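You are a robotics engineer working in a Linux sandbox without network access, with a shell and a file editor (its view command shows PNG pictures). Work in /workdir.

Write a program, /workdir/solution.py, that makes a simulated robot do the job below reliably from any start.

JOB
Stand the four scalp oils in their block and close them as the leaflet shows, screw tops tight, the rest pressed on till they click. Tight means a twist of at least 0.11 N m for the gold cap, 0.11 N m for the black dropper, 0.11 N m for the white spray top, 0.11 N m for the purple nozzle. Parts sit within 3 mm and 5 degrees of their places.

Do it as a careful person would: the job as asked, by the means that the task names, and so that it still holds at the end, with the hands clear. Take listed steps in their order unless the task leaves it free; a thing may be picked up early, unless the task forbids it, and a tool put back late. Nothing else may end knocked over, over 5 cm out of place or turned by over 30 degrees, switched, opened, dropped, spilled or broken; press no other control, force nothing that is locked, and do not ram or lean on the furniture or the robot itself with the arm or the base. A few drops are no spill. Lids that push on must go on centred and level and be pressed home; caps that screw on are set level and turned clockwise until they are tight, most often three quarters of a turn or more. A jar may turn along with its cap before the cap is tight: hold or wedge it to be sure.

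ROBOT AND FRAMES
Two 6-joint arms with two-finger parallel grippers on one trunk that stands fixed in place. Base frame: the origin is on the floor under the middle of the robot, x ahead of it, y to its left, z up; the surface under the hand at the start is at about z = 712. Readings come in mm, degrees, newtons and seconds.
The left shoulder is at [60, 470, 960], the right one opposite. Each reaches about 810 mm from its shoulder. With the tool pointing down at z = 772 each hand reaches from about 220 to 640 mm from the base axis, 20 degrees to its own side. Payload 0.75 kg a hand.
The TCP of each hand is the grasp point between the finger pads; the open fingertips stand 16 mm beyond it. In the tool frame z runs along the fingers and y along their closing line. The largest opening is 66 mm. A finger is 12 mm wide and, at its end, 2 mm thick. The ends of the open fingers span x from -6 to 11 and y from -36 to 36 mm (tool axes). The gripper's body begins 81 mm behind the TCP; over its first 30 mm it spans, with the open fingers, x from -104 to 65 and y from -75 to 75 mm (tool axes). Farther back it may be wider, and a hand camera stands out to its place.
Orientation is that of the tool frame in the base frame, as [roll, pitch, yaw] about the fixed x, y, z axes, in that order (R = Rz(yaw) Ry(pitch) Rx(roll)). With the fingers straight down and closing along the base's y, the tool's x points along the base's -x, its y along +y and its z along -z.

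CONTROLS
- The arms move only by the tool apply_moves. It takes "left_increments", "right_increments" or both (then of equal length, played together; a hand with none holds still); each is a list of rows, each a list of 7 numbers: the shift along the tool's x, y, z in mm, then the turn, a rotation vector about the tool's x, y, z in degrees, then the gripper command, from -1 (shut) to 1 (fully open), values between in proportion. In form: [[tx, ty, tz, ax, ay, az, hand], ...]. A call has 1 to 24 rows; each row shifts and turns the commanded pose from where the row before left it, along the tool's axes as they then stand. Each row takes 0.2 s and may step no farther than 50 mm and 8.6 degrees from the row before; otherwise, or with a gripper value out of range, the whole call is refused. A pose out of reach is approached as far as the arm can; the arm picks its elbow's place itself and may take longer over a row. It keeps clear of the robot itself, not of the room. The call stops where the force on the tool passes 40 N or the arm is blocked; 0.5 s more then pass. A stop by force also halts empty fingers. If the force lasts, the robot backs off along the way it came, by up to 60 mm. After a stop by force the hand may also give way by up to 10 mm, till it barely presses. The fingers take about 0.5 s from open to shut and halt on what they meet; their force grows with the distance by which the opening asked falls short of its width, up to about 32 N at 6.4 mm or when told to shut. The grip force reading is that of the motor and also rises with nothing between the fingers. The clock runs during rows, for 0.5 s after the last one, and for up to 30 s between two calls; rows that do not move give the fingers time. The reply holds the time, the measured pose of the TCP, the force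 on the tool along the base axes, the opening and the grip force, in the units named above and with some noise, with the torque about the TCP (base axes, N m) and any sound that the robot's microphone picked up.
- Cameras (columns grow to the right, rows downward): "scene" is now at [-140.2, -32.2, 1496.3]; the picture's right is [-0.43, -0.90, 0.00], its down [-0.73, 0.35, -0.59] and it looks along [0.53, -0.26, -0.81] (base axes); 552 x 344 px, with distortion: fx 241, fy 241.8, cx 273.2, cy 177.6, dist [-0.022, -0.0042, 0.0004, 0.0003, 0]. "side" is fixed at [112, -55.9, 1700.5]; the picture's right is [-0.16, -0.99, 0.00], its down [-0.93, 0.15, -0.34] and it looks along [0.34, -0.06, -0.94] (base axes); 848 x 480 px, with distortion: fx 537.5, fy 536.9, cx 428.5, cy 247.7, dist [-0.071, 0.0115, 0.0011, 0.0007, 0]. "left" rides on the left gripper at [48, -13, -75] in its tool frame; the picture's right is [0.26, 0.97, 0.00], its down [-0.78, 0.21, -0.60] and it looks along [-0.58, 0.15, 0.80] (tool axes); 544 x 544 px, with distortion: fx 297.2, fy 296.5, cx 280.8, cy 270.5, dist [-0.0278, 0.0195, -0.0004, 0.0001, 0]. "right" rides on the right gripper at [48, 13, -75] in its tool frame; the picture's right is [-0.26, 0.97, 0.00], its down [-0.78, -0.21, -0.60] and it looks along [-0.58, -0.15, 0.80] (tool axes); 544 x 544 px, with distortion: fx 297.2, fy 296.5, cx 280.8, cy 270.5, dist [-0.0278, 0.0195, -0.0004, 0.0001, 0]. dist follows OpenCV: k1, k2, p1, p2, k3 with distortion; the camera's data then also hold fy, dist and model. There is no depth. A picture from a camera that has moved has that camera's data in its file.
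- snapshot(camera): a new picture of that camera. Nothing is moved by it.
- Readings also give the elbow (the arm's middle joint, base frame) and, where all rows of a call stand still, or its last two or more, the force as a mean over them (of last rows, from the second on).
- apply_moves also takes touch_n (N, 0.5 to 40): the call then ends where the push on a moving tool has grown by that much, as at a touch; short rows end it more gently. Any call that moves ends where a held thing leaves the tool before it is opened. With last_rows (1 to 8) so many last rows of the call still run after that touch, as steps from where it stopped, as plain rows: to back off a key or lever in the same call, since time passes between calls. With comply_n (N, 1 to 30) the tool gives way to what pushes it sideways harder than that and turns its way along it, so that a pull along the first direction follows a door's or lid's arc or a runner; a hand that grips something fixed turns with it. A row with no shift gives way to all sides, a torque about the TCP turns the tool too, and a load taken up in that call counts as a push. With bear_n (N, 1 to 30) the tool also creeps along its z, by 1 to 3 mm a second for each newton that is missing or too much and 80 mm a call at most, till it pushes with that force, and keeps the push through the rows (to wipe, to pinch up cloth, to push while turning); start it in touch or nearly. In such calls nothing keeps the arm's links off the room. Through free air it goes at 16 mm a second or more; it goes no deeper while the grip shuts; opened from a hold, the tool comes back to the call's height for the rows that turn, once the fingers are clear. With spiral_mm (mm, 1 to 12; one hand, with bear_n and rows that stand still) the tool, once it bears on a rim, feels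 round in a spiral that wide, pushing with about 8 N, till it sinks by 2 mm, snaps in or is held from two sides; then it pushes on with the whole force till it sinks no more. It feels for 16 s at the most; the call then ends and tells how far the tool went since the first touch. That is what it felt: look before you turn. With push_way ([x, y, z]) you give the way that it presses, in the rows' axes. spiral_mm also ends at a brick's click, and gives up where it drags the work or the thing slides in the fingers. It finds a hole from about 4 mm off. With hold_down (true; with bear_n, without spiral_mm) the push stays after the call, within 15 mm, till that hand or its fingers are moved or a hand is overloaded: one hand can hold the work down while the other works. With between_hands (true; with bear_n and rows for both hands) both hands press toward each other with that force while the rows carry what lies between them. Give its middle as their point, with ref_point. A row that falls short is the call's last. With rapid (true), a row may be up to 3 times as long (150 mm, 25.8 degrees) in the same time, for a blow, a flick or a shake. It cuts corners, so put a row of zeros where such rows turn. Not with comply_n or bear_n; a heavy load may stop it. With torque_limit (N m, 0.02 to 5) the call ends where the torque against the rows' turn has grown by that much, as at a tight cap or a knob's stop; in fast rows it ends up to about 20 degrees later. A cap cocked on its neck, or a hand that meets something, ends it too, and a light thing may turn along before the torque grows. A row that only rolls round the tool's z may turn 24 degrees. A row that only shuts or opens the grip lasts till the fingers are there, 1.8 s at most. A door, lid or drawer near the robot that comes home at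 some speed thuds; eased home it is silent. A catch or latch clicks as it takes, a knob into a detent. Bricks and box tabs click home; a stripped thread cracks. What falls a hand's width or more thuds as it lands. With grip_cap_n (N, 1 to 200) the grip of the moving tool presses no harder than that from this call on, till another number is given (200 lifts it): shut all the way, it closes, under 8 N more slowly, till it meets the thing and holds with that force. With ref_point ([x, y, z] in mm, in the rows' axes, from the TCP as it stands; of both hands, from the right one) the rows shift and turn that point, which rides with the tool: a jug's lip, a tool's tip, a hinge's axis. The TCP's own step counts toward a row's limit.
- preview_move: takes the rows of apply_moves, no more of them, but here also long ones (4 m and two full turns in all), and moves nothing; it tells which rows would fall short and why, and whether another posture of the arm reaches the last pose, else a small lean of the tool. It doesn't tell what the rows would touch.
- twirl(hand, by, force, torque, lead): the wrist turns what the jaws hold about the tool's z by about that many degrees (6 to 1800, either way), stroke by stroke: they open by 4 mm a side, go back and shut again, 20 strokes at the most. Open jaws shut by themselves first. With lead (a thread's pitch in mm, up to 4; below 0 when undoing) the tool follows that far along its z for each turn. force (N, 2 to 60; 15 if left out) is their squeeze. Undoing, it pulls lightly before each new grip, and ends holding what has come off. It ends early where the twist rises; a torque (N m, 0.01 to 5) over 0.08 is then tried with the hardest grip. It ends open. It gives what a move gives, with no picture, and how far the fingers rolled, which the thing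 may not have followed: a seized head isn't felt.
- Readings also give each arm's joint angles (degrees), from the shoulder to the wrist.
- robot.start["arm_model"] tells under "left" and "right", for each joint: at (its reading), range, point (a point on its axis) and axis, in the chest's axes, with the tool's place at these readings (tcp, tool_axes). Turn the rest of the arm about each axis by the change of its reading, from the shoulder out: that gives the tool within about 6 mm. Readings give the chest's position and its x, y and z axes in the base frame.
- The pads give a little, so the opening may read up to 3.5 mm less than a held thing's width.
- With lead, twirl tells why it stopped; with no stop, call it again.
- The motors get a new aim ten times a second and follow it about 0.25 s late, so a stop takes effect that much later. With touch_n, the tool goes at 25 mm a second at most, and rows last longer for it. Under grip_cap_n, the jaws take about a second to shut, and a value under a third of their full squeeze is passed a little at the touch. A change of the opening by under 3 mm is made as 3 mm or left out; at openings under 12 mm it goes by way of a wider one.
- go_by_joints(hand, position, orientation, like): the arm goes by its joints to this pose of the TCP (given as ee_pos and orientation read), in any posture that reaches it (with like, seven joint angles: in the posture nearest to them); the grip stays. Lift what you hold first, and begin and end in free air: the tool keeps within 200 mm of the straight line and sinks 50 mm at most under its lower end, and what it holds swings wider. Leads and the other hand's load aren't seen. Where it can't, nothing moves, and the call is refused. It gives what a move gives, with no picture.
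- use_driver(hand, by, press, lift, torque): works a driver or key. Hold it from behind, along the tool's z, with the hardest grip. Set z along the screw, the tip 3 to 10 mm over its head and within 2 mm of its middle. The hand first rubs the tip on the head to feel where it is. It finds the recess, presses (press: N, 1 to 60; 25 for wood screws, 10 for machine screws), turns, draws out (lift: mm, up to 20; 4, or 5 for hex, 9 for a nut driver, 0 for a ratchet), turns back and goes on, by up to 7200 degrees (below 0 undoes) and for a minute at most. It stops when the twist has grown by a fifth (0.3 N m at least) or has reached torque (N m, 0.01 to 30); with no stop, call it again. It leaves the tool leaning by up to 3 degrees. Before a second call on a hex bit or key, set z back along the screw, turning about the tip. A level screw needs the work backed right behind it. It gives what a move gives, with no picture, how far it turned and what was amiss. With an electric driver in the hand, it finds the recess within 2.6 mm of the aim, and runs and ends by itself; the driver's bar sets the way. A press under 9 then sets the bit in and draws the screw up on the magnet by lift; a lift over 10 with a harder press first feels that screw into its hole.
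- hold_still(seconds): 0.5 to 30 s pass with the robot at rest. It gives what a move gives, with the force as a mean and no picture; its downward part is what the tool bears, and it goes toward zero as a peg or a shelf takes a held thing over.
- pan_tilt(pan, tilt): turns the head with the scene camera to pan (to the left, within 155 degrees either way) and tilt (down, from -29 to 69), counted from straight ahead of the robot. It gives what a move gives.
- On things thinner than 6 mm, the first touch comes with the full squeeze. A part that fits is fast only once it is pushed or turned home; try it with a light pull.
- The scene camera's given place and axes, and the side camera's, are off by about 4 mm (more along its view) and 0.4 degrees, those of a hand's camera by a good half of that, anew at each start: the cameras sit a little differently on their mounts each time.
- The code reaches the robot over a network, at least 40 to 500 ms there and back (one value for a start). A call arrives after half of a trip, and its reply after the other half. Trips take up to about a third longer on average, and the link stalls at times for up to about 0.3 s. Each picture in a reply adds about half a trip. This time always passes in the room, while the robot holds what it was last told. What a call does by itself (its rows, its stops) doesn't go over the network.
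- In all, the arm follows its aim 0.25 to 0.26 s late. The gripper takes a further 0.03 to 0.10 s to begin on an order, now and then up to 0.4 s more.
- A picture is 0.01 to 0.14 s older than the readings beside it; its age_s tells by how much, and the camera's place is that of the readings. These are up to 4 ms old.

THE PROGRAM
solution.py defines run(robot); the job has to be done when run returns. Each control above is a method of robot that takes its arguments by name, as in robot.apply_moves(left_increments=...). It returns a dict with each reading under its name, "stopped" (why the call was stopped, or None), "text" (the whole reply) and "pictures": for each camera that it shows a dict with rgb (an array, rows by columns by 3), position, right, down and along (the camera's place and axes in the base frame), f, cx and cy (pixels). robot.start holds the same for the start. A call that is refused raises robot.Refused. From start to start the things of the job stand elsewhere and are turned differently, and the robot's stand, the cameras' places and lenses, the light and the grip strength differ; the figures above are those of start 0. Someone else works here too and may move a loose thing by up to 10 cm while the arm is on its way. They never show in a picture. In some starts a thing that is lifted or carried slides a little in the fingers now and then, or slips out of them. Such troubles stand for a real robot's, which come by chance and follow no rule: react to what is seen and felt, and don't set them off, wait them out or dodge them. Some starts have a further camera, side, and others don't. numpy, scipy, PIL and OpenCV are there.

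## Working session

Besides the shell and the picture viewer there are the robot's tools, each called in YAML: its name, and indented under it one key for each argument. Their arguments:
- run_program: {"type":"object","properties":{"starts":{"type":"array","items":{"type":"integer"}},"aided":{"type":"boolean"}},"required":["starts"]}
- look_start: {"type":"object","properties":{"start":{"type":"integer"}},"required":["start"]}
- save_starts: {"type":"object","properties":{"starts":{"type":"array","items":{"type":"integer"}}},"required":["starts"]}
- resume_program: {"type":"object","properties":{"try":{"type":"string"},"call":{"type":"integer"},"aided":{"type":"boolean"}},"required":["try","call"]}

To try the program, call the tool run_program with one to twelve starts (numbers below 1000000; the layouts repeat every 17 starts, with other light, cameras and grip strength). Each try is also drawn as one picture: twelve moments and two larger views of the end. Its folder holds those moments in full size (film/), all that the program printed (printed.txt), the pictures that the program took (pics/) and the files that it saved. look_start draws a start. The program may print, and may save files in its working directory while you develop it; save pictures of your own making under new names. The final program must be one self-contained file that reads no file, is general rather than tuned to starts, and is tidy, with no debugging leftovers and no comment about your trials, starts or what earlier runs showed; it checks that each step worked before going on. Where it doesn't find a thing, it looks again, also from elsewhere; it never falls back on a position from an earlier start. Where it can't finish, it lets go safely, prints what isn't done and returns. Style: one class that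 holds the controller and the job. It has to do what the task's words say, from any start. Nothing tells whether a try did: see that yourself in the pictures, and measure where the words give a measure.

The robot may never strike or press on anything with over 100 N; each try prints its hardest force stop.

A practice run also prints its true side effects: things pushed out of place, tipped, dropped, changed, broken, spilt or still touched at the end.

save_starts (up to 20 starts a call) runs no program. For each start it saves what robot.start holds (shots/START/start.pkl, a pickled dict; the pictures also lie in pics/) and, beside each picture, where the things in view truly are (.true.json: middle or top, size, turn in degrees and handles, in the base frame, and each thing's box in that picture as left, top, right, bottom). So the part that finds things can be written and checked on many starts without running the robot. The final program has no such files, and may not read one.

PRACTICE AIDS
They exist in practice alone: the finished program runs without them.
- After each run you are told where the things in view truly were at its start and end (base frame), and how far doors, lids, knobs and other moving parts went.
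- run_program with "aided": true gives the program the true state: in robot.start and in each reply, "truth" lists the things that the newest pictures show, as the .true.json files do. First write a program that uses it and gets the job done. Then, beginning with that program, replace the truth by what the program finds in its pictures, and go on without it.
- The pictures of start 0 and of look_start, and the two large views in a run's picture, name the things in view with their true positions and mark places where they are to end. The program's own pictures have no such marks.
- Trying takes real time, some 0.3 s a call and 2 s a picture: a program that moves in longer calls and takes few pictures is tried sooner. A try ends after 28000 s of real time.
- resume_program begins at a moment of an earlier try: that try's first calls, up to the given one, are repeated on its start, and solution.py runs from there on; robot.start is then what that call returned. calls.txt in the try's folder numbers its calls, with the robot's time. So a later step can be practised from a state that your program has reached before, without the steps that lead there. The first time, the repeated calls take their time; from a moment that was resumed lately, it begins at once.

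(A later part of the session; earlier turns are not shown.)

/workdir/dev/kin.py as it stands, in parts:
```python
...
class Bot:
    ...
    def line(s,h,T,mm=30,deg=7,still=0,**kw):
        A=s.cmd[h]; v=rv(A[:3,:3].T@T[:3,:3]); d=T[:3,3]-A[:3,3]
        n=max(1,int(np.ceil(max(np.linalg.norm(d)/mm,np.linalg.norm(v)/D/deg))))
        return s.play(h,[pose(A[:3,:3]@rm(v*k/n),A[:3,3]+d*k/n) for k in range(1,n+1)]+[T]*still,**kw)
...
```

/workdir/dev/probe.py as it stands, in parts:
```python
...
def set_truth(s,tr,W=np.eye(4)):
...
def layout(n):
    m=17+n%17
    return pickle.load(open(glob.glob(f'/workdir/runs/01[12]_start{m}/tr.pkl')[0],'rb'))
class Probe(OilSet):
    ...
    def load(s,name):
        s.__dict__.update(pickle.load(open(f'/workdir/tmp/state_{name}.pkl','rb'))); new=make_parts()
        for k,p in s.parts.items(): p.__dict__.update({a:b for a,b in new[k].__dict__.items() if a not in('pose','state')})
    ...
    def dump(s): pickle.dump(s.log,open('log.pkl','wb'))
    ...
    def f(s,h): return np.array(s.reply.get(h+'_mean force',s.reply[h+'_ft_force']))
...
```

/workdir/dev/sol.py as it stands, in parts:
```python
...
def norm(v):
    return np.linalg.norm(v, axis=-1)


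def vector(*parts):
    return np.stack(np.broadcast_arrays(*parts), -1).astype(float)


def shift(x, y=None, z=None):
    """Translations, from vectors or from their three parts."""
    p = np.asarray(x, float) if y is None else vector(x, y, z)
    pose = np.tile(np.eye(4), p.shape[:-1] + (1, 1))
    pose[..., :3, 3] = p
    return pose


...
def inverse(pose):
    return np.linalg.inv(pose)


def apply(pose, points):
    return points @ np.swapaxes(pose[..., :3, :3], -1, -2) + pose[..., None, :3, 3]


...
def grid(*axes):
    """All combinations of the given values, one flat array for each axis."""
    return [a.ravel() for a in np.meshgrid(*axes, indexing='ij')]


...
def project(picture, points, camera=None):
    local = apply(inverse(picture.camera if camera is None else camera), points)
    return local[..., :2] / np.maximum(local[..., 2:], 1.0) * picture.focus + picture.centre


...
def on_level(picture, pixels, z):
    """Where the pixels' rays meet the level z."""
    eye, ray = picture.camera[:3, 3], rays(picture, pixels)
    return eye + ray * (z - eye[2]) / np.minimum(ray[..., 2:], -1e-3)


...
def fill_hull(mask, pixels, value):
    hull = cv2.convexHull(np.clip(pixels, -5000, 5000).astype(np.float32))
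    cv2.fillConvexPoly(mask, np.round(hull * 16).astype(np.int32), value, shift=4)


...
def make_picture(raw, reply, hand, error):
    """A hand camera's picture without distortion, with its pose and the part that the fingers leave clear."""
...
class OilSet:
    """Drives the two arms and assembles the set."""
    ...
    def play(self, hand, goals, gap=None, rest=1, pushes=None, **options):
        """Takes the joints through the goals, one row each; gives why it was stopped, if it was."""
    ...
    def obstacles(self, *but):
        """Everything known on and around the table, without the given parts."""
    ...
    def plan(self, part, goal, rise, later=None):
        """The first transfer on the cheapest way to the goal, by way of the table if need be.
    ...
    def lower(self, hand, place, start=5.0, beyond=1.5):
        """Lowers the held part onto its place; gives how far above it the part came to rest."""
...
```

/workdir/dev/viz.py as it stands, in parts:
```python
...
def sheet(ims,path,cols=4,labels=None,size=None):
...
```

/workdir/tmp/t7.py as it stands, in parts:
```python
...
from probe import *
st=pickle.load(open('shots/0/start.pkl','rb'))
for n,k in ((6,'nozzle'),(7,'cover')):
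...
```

View /workdir/tmp/a.png

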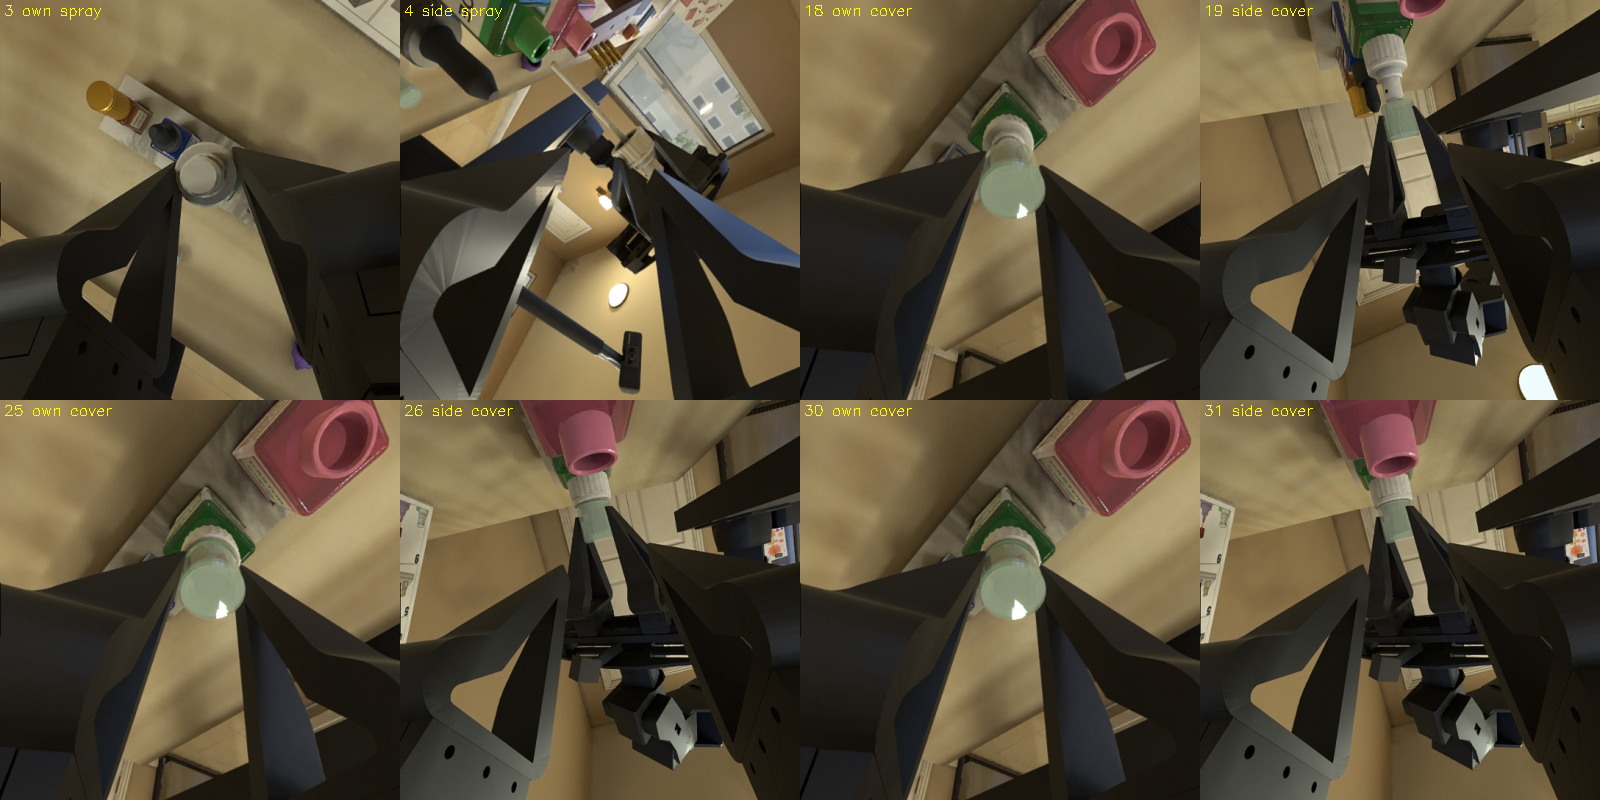

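resume_program:
  try: "020_start5"
  call: 628
  aided: true

```text
start 5: the program ran to its end; ended at 1340 s after 193 calls; force stops 0; side effects: none; picture: runs/021_start5/film.png
truly, at the start (base frame, mm): brown square bottle middle [444.0, 304.0, 752.0], turned 31.0 degrees; blue square bottle middle [570.0, 216.0, 752.0], turned 146.0 degrees; green square bottle middle [618.0, 338.0, 760.0], turned -14.0 degrees; pink square bottle middle [317.0, 157.0, 762.0], turned -107.0 degrees; roller ball plug middle [409.0, -142.0, 795.0], turned 13.0 degrees; gold cap middle [590.0, 107.0, 724.0], turned -65.0 degrees; black dropper middle [422.0, -196.0, 787.0], turned 13.0 degrees; white spray top middle [435.0, -249.0, 776.0], turned 13.0 degrees; clear spray cover middle [313.0, 62.0, 724.0], turned 140.0 degrees; purple nozzle middle [290.0, -161.0, 723.0], turned -65.0 degrees; red tip cap middle [530.0, -261.0, 719.0], turned 71.0 degrees; dropper stand middle [422.0, -196.0, 752.0], turned -77.0 degrees; marble bottle block middle [446.0, 90.0, 729.0], turned -90.0 degrees; brass leg middle [296.0, -400.0, 765.0], turned 0.0 degrees; brass leg middle [296.0, -450.0, 765.0], turned 0.0 degrees
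truly, at the end (base frame, mm): brown square bottle middle [447.0, 186.0, 760.0], turned -3.0 degrees; blue square bottle middle [446.0, 124.0, 760.0], turned -89.0 degrees; green square bottle middle [446.0, 61.0, 768.0], turned -1.0 degrees; pink square bottle middle [446.0, -7.0, 770.0], turned 90.0 degrees; gold cap middle [447.0, 186.0, 803.0], turned 132.0 degrees; black dropper middle [446.0, 124.0, 782.0], turned -43.0 degrees; white spray top middle [446.0, 61.0, 787.0], turned 52.0 degrees; clear spray cover middle [446.0, 61.0, 832.0], turned 103.0 degrees; purple nozzle middle [301.0, 50.0, 723.0], turned 180.0 degrees; red tip cap middle [450.0, -7.0, 824.0], turned 123.0 degrees; marble bottle block middle [446.0, 90.0, 729.0], turned -90.0 degrees; dropper stand middle [421.0, -194.0, 752.0], turned -76.0 degrees; leaflet middle [762.0, 61.0, 845.0], turned -96.0 degrees; brass leg middle [296.0, -400.0, 765.0], turned 0.0 degrees
121.0 101 20.8 stopped in row 7 (right hand): the held thing left
  stroke 137 [438.0, 36.0, 811.0] -118.0 100 21.8 
  stroke 227 [438.0, 32.0, 793.0] -106.0 172 21.8 
  stroke 317 [434.0, 33.0, 792.0] -110.0 168 21.8 
  stroke 408 [431.0, 33.0, 792.0] -117.0 168 21.8 
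  stroke 498 [429.0, 33.0, 792.0] -118.0 168 21.8 
  stroke 588 [301.0, 50.0, 723.0] 180.0 111 22.1 
  stroke 678 [301.0, 50.0, 723.0] 180.0 111 22.1 
  stroke 768 [301.0, 50.0, 723.0] 180.0 111 22.1 
  stroke 859 [301.0, 50.0, 723.0] 180.0 111 22.1 
  stroke 949 [301.0, 50.0, 723.0] 180.0 111 22.1 
  stroke 1039 [301.0, 50.0, 723.0] 180.0 111 22.1 
  stroke 1129 [301.0, 50.0, 723.0] 180.0 111 22.4 
(False, np.float64(19.70744363868876))
saved nozzle t 1246.5
plan tip right -80 set [447.28  -5.27 839.  ] 6.4
lifted [ 529.88 -260.09  765.18] [530.0, -260.0, 765.0] 71.0 90 gap 12.5 14.8 [ 2.1  0.8 -3.3] [ 0.05 -0.16 -0.03] []
fix [-1.48  0.2   1.56]
13 [444.79  -4.78 864.4 ] [445.0, -5.0, 864.0] 100.0 1 gap 12.5 14.9 [-2.7 -5.1  2.7] [0.   0.03 0.  ] []
8 [444.99  -4.21 859.57] [445.0, -4.0, 859.0] 100.0 1 gap 12.5 15.1 [-2.3 -5.9  2.6] [0.01 0.09 0.02] []
5 [445.06  -4.   857.  ] [445.0, -4.0, 857.0] 100.0 1 gap 12.5 15.1 [-1.6 -4.3  1.9] [0.   0.12 0.04] []
2 [444.94  -4.43 853.15] [445.0, -4.0, 853.0] 101.0 1 gap 12.5 14.7 [-2.1 -4.7  3.2] [0.04 0.12 0.03] []
0 [445.15  -4.27 851.08] [445.0, -4.0, 851.0] 101.0 1 gap 12.5 14.8 [-2.3 -5.2  3.1] [0.01 0.1  0.04] []
press 6 [443.54  -4.15 846.94] [444.0, -4.0, 847.0] 100.0 2 gap 12.5 14.6 [-0.97 -2.54 -1.05] [-0.02 -0.18 -0.09] []
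press 10 [443.44  -4.46 846.44] [444.0, -5.0, 846.0] 100.0 2 gap 12.5 15.4 [-0.73 -1.7   1.74] [-0.03 -0.1  -0.04] []
press 14 [443.14  -5.42 842.9 ] [443.0, -6.0, 842.0] 100.0 2 gap 12.5 14.9 [-0.84 -2.69  1.93] [ 0.   -0.07 -0.04] []
press 18 [442.28  -7.13 837.28] [443.0, -7.0, 837.0] 100.0 3 gap 12.5 15.0 [-0.48 -0.83  1.33] [ 0.01 -0.17 -0.06] []
press 22 [441.8   -8.67 830.7 ] [442.0, -9.0, 830.0] 100.0 4 gap 12.5 15.4 [-0.66 -2.2   4.03] [0.03 0.   0.02] []
press 26 [441.82  -8.7  830.61] [442.0, -9.0, 830.0] 100.0 4 gap 12.5 14.5 [-0.49 -1.66  7.92] [ 0.02 -0.09  0.01] []
press 30 [441.94  -8.48 830.53] [442.0, -8.0, 830.0] 100.0 4 gap 12.5 14.9 [-0.89 -1.71 11.63] [-0.03 -0.1  -0.06] []
press 34 [442.02  -8.4  829.96] [442.0, -8.0, 830.0] 101.0 4 gap 12.5 15.2 [-0.99 -2.77 16.97] [ 0.   -0.03  0.08] []
tip None [450.0, -7.0, 824.0] 123.0 52 gap 25.5 0.1 [ 2.6  6.2 -4. ] [0.01 0.02 0.19] []
saved tip t 1339.1
```

```bash
cd /workdir && head -12 runs/021_start5/printed.txt; python3 - <<'E'
import sys; sys.path.insert(0,'dev')
from dv import *
L=pickle.load(open('runs/021_start5/log.pkl','rb'))
sel=list(range(0,12))
viz.sheet([L[i]['raw']['rgb'] for i in sel],'tmp/a.png',4,[f"{i} {L[i]['tag']}" for i in sel],size=400)
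E
```

```text
plan nozzle right -70 set [447.28  -5.27 811.  ] 6.9
lifted [ 289.77 -155.56  770.92] [288.0, -155.0, 772.0] -63.0 112 gap 29.1 22.6 [ 2.1  3.3 -5.1] [ 0.   -0.19 -0.02] []
fix [-2.21 -0.96 -0.84]
6 [445.58  -1.94 845.99] [445.0, -2.0, 847.0] 112.0 2 gap 28.9 23.1 [-1.7 -2.7  1.3] [-0.03  0.18  0.02] []
0 [445.76  -1.16 844.07] [446.0, -1.0, 845.0] 112.0 2 gap 28.9 22.4 [-2.  -3.8  3.6] [ 0.01 -0.1  -0.08] []
-4 [446.36  -0.09 843.97] [446.0, 0.0, 844.0] 111.0 1 gap 28.9 21.9 [-1.9 -3.7  7.2] [-0.13  0.13  0.01] []
nozzle None [444.0, 25.0, 827.0] 143.0 73 gap 41.9 0.1 [ 2.4  5.  -4.6] [ 0.06 -0.14 -0.05] []
  stroke 47 [438.0, 37.0, 811.0] -121.0 101 20.8 stopped in row 7 (right hand): the held thing left
  stroke 137 [438.0, 36.0, 811.0] -118.0 100 21.8 
  stroke 227 [438.0, 32.0, 793.0] -106.0 172 21.8 
  stroke 317 [434.0, 33.0, 792.0] -110.0 168 21.8 
  stroke 408 [431.0, 33.0, 792.0] -117.0 168 21.8 
```

View /workdir/tmp/a.png

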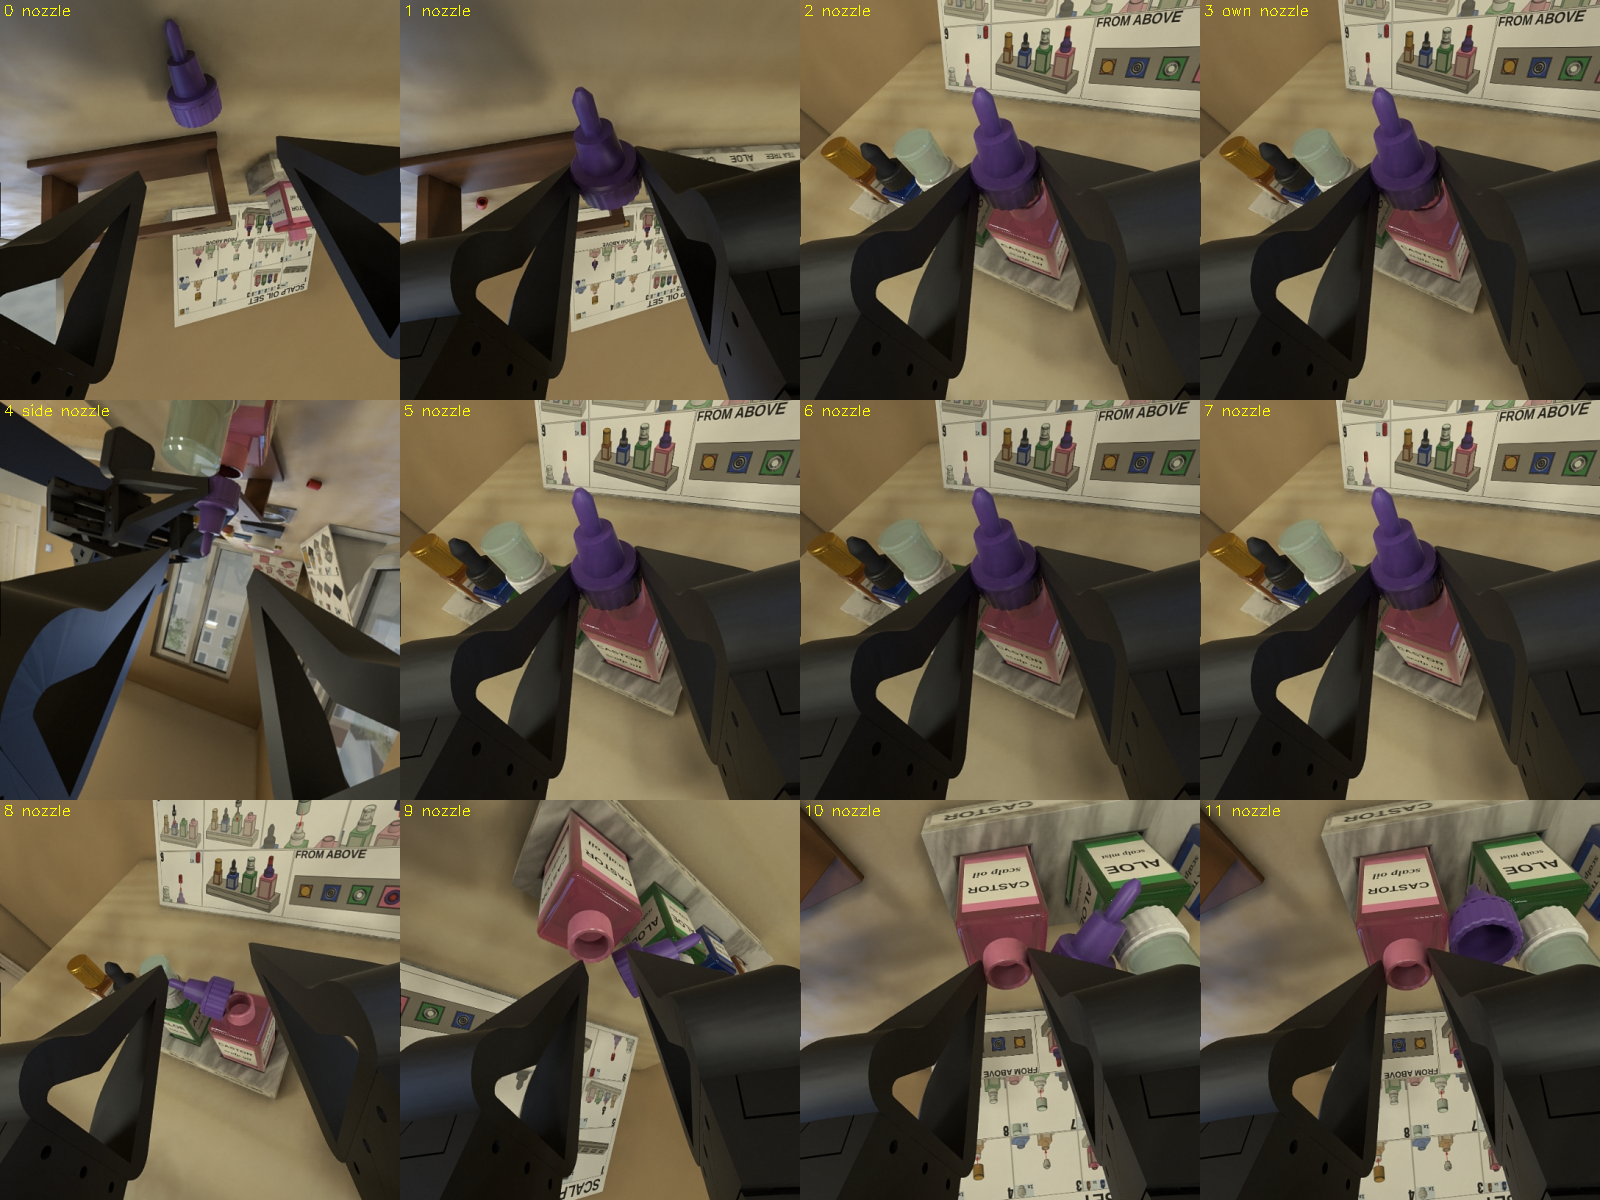

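```bash
cd /workdir
cat > tmp/t9.py <<'E'
import sys; sys.path.insert(0,'dev')
from probe import *
ims=[];lab=[]
for n in range(17,34):
    L=pickle.load(open(glob.glob(f'runs/01[12]_start{n}/log.pkl')[0],'rb')); S=[l for l in L if l['tag']=='survey']
    ims.append(S[3*((n*3)%8)]['raw']['rgb']); lab.append(f"{n} {S[3*((n*3)%8)]['hand']}")
viz.sheet(ims[:15],'tmp/a.png',5,lab,size=330)
E
python3 tmp/t9.py
```

```text
(no output)
```

View /workdir/tmp/a.png

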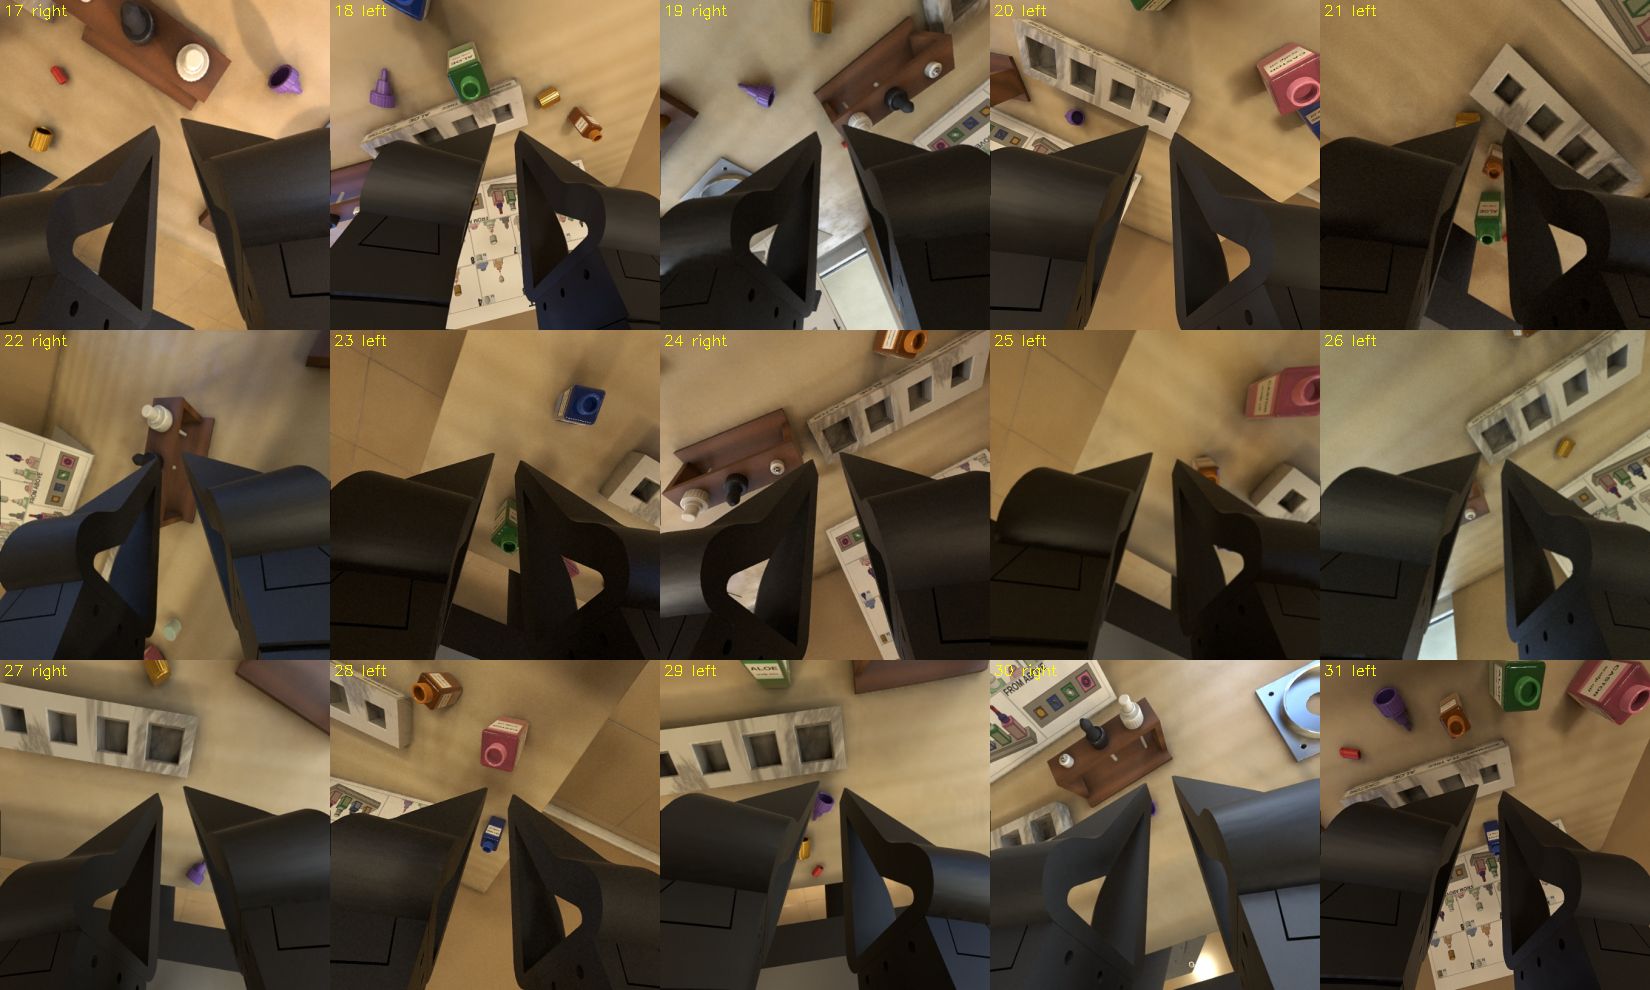

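```bash
cd /workdir && cat > tmp/colours.py <<'E'
import sys; sys.path.insert(0,'dev')
from probe import *
st=pickle.load(open('shots/0/start.pkl','rb')); rng=np.random.default_rng(0); D={}; TC=[]
for n in range(17,34):
    L=pickle.load(open(glob.glob(f'runs/01[12]_start{n}/log.pkl')[0],'rb')); tr=layout(n)
    s=OilSet(Record(start=st)); s.block=L[-1]['block']; W=s.block@inverse(shift(*tr['marble bottle block']['centre'][:2],746)); set_truth(s,tr,W)
    for l in [l for l in L if l['tag']=='block']+[l for l in L if l['tag']=='survey'][::3]:
        p=make_picture(l['raw'],l['reply'],l['hand'],L[-1]['error'][l['hand']]); eye=p.camera[:3,3]
        items=[(k,[apply(q.pose,pc.points) for pc in q.pieces if pc.size[0]>7]) for k,q in s.parts.items() if q.pose is not None]
        cor=lambda b:apply(inverse(b.into),vector(*grid((-1,1),(-1,1),(-1,1)))*b.half)
        lab=np.zeros(p.clear.shape,np.uint8); names=['none','table','block','stand','foot']+list(s.parts)+['leaf']
        uv=vector(*np.meshgrid(np.arange(544),np.arange(544))); X=on_level(p,uv,TABLE)-s.block[:3,3]
        lab[(abs(X[...,0]+30)<200)&(abs(X[...,1])<370)]=1; tc=np.median(p.rgb[(lab==1)&(p.clear>0)],0); TC.append((n,l['hand']=='left',*tc))
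        def draw(k,pts,v=None):
            if (apply(inverse(p.camera),pts)[:,2]>30).all(): fill_hull(lab,project(p,pts),names.index(k))
        for k,b in s.fixtures.items():
            if k.startswith('leaflet'): draw('leaf',cor(b))
        allp=[('block',cor(s.obstacles(*s.parts.values())[-1])),('foot',cor(s.fixtures['foot']))]
        for k,pts in allp: draw(k,pts)
        T=inverse(s.fixtures['stand'].into); rest=[('stand',apply(T,vector(*grid((-85,85),(-22,22),(32,40)))))]+[(k,x) for k,P in items for x in P]
        for k,pts in sorted(rest,key=lambda a:-norm(a[1].mean(0)-eye)+(1000 if s.parts.get(a[0]) and s.parts[a[0]].state=='racked' else 0)): draw(k,pts)
        for i,k in enumerate(names):
            if k in('none','leaf'): continue
            m=cv2.erode(((lab==i)&(p.clear>0)).astype(np.uint8),np.ones((5,5)))>0; px=p.rgb[m]
            if len(px)>20: px=px[rng.integers(len(px),size=150)]; D.setdefault(k,[]).append(np.c_[px,np.tile(tc,(150,1)),np.full(150,n)])
pickle.dump(({k:np.concatenate(v) for k,v in D.items()},np.array(TC)),open('tmp/colours.pkl','wb'))
E
python3 tmp/colours.py; cat > tmp/col2.py <<'E'
import sys; sys.path.insert(0,'dev')
from probe import *
D,TC=pickle.load(open('tmp/colours.pkl','rb'))
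for n in (17,21,26,30):
    for h in (0,1): t=TC[(TC[:,0]==n)&(TC[:,1]==h)][:,2:]; print(n,h,t.mean(0),t.std(0),(t/t[:,1:2]).std(0))
ims=[]
for k,d in D.items():
    g=np.log(d[:,:3]+10)-np.log(d[:,3:6]+10); f=np.c_[g[:,0]-g[:,1],g[:,1]-g[:,2],g.mean(1)]
    im=np.full((300,520,3),255,np.uint8); col=np.clip(d[:,:3]/d[:,3:6]*[170,140,90],0,255)
    for (a,b,v),c in zip(f[::2],col[::2]):
        cv2.circle(im,(int(110+a*90),int(170-b*70)),1,c.tolist(),-1); cv2.circle(im,(int(380+a*80),int(90-v*90)),1,c.tolist(),-1)
    for x in (110,380): cv2.line(im,(x,0),(x,300),(0,0,0))
    cv2.line(im,(0,170),(270,170),(0,0,0)); cv2.line(im,(280,90),(520,90),(0,0,0)); cv2.putText(im,k,(5,290),0,.7,(0,0,0)); ims.append(im)
    print(k,len(d),np.median(f,0),(np.percentile(f,84,0)-np.percentile(f,16,0))/2)
viz.sheet(ims,'tmp/a.png',3)
E
python3 tmp/col2.py
```

```text
17 0 [185.85 144.77  92.77] [8.54 7.77 4.96] [0.02 0.   0.01]
17 1 [180.08 138.46  86.23] [10.38  8.28  5.21] [0.01 0.   0.01]
21 0 [146.62 117.62  76.15] [7.97 7.13 5.43] [0.01 0.   0.01]
21 1 [142.85 113.08  73.15] [7.71 5.81 3.21] [0.01 0.   0.01]
26 0 [157.   123.67  83.83] [11.85 11.05  7.9 ] [0.02 0.   0.02]
26 1 [134.53 119.47  83.2 ] [9.37 8.96 6.35] [0.02 0.   0.02]
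30 0 [144.54 120.    84.31] [14.96 15.68  9.59] [0.05 0.   0.03]
30 1 [133.   109.69  75.08] [7.62 7.   5.66] [0.02 0.   0.02]
table 66900 [0.   0.01 0.02] [0.02 0.04 0.14]
block 64500 [-0.06 -0.12  0.04] [0.03 0.05 0.44]
stand 37950 [ 0.14 -0.1  -0.53] [0.12 0.18 0.25]
foot 46200 [ 0.17 -0.03 -0.63] [0.09 0.19 0.3 ]
brown 46500 [ 0.29  0.3  -0.64] [0.19 0.34 0.48]
blue 39750 [-0.16 -0.66 -0.67] [0.15 0.34 0.46]
green 45300 [-0.38  0.25 -0.66] [0.28 0.25 0.51]
pink 41850 [ 0.37 -0.27 -0.3 ] [0.27 0.12 0.36]
plug 28200 [-0.06 -0.14  0.02] [0.06 0.07 0.36]
gold 39150 [ 0.18  0.68 -0.52] [0.11 0.33 0.41]
cover 36900 [-0.18 -0.12  0.13] [0.04 0.06 0.18]
dropper 21750 [-0.07 -0.19 -1.21] [0.08 0.11 0.33]
spray 14850 [-0.07 -0.14  0.13] [0.04 0.07 0.32]
tip 30300 [ 0.83 -0.11 -0.52] [0.16 0.12 0.29]
nozzle 34650 [ 0.17 -0.76 -0.47] [0.07 0.11 0.48]
```

View /workdir/tmp/a.png

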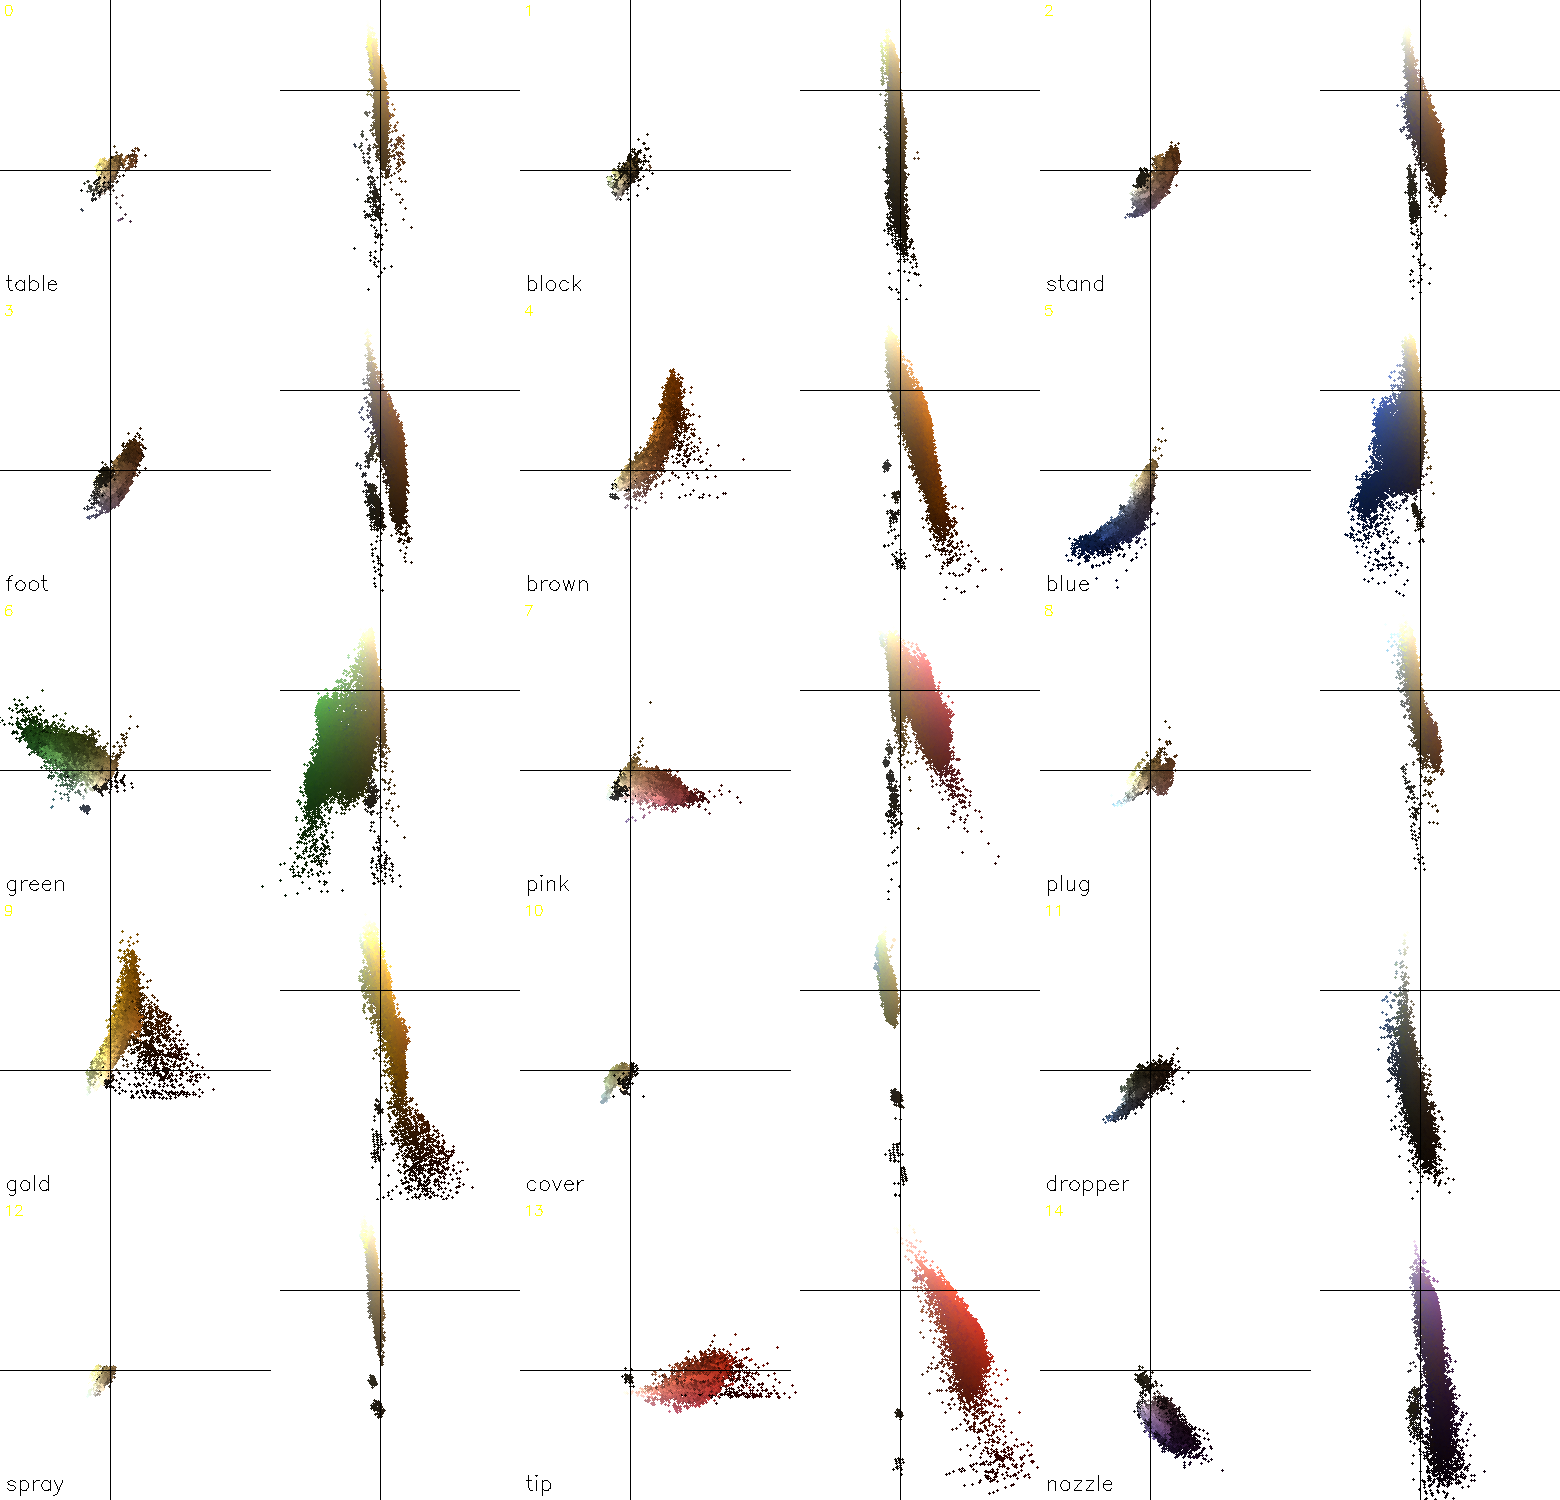

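```bash
cd /workdir && cat > tmp/col3.py <<'E'
import sys; sys.path.insert(0,'dev')
from probe import *
D,TC=pickle.load(open('tmp/colours.pkl','rb')); F={}
for k,d in D.items():
    g=np.log(d[:,:3]+10)-np.log(d[:,3:6]+10); F[k]=np.c_[g.mean(1),g[:,0]-g[:,1],g[:,1]-g[:,2]]
F['white']=np.r_[F.pop('block'),F.pop('spray')]; F.pop('plug'); F['wood']=np.r_[F.pop('stand'),F.pop('foot')[::2]]; F['black']=F.pop('dropper')
for k in ('brown','blue','green','pink'): F[k]=F[k][norm((F[k][:,1:]-[-.02,-.03])/[1,1.5])>.22]
F['white']=F['white'][F['white'][:,0]>-.7]
for k,f in F.items():
    w=np.ones(len(f))
    for _ in range(20):
        m=np.average(f,0,w); C=((f-m).T*w)@(f-m)/len(f); d=((f-m)@np.linalg.inv(C)*(f-m)).sum(1); w=(5+3)/(5+d)
    Lc=np.linalg.cholesky(C); print("    '%s': (%s),"%(k,', '.join('%.2f'%v for v in [*m,*Lc[np.tril_indices(3)]])))
E
python3 tmp/col3.py
```

```text
    'table': (0.01, 0.00, 0.01, 0.12, -0.01, 0.02, -0.01, 0.03, 0.03),
    'brown': (-0.77, 0.33, 0.44, 0.24, -0.04, 0.05, -0.08, 0.14, 0.12),
    'blue': (-0.75, -0.22, -0.73, 0.22, 0.00, 0.13, 0.05, 0.12, 0.08),
    'green': (-0.79, -0.51, 0.31, 0.24, 0.02, 0.16, -0.07, -0.05, 0.06),
    'pink': (-0.37, 0.43, -0.31, 0.20, -0.05, 0.07, -0.02, -0.05, 0.06),
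    'gold': (-0.45, 0.16, 0.69, 0.35, -0.08, 0.04, -0.21, 0.08, 0.15),
    'cover': (0.13, -0.18, -0.12, 0.15, -0.03, 0.02, -0.04, 0.02, 0.03),
    'tip': (-0.52, 0.81, -0.11, 0.26, -0.09, 0.11, -0.06, 0.02, 0.08),
    'nozzle': (-0.49, 0.17, -0.76, 0.36, -0.04, 0.05, 0.02, -0.04, 0.09),
    'white': (0.07, -0.06, -0.13, 0.23, -0.01, 0.02, -0.02, 0.03, 0.03),
    'wood': (-0.58, 0.15, -0.07, 0.24, -0.06, 0.06, -0.11, 0.08, 0.08),
    'black': (-1.19, -0.06, -0.19, 0.30, -0.06, 0.05, -0.06, 0.04, 0.06),
```

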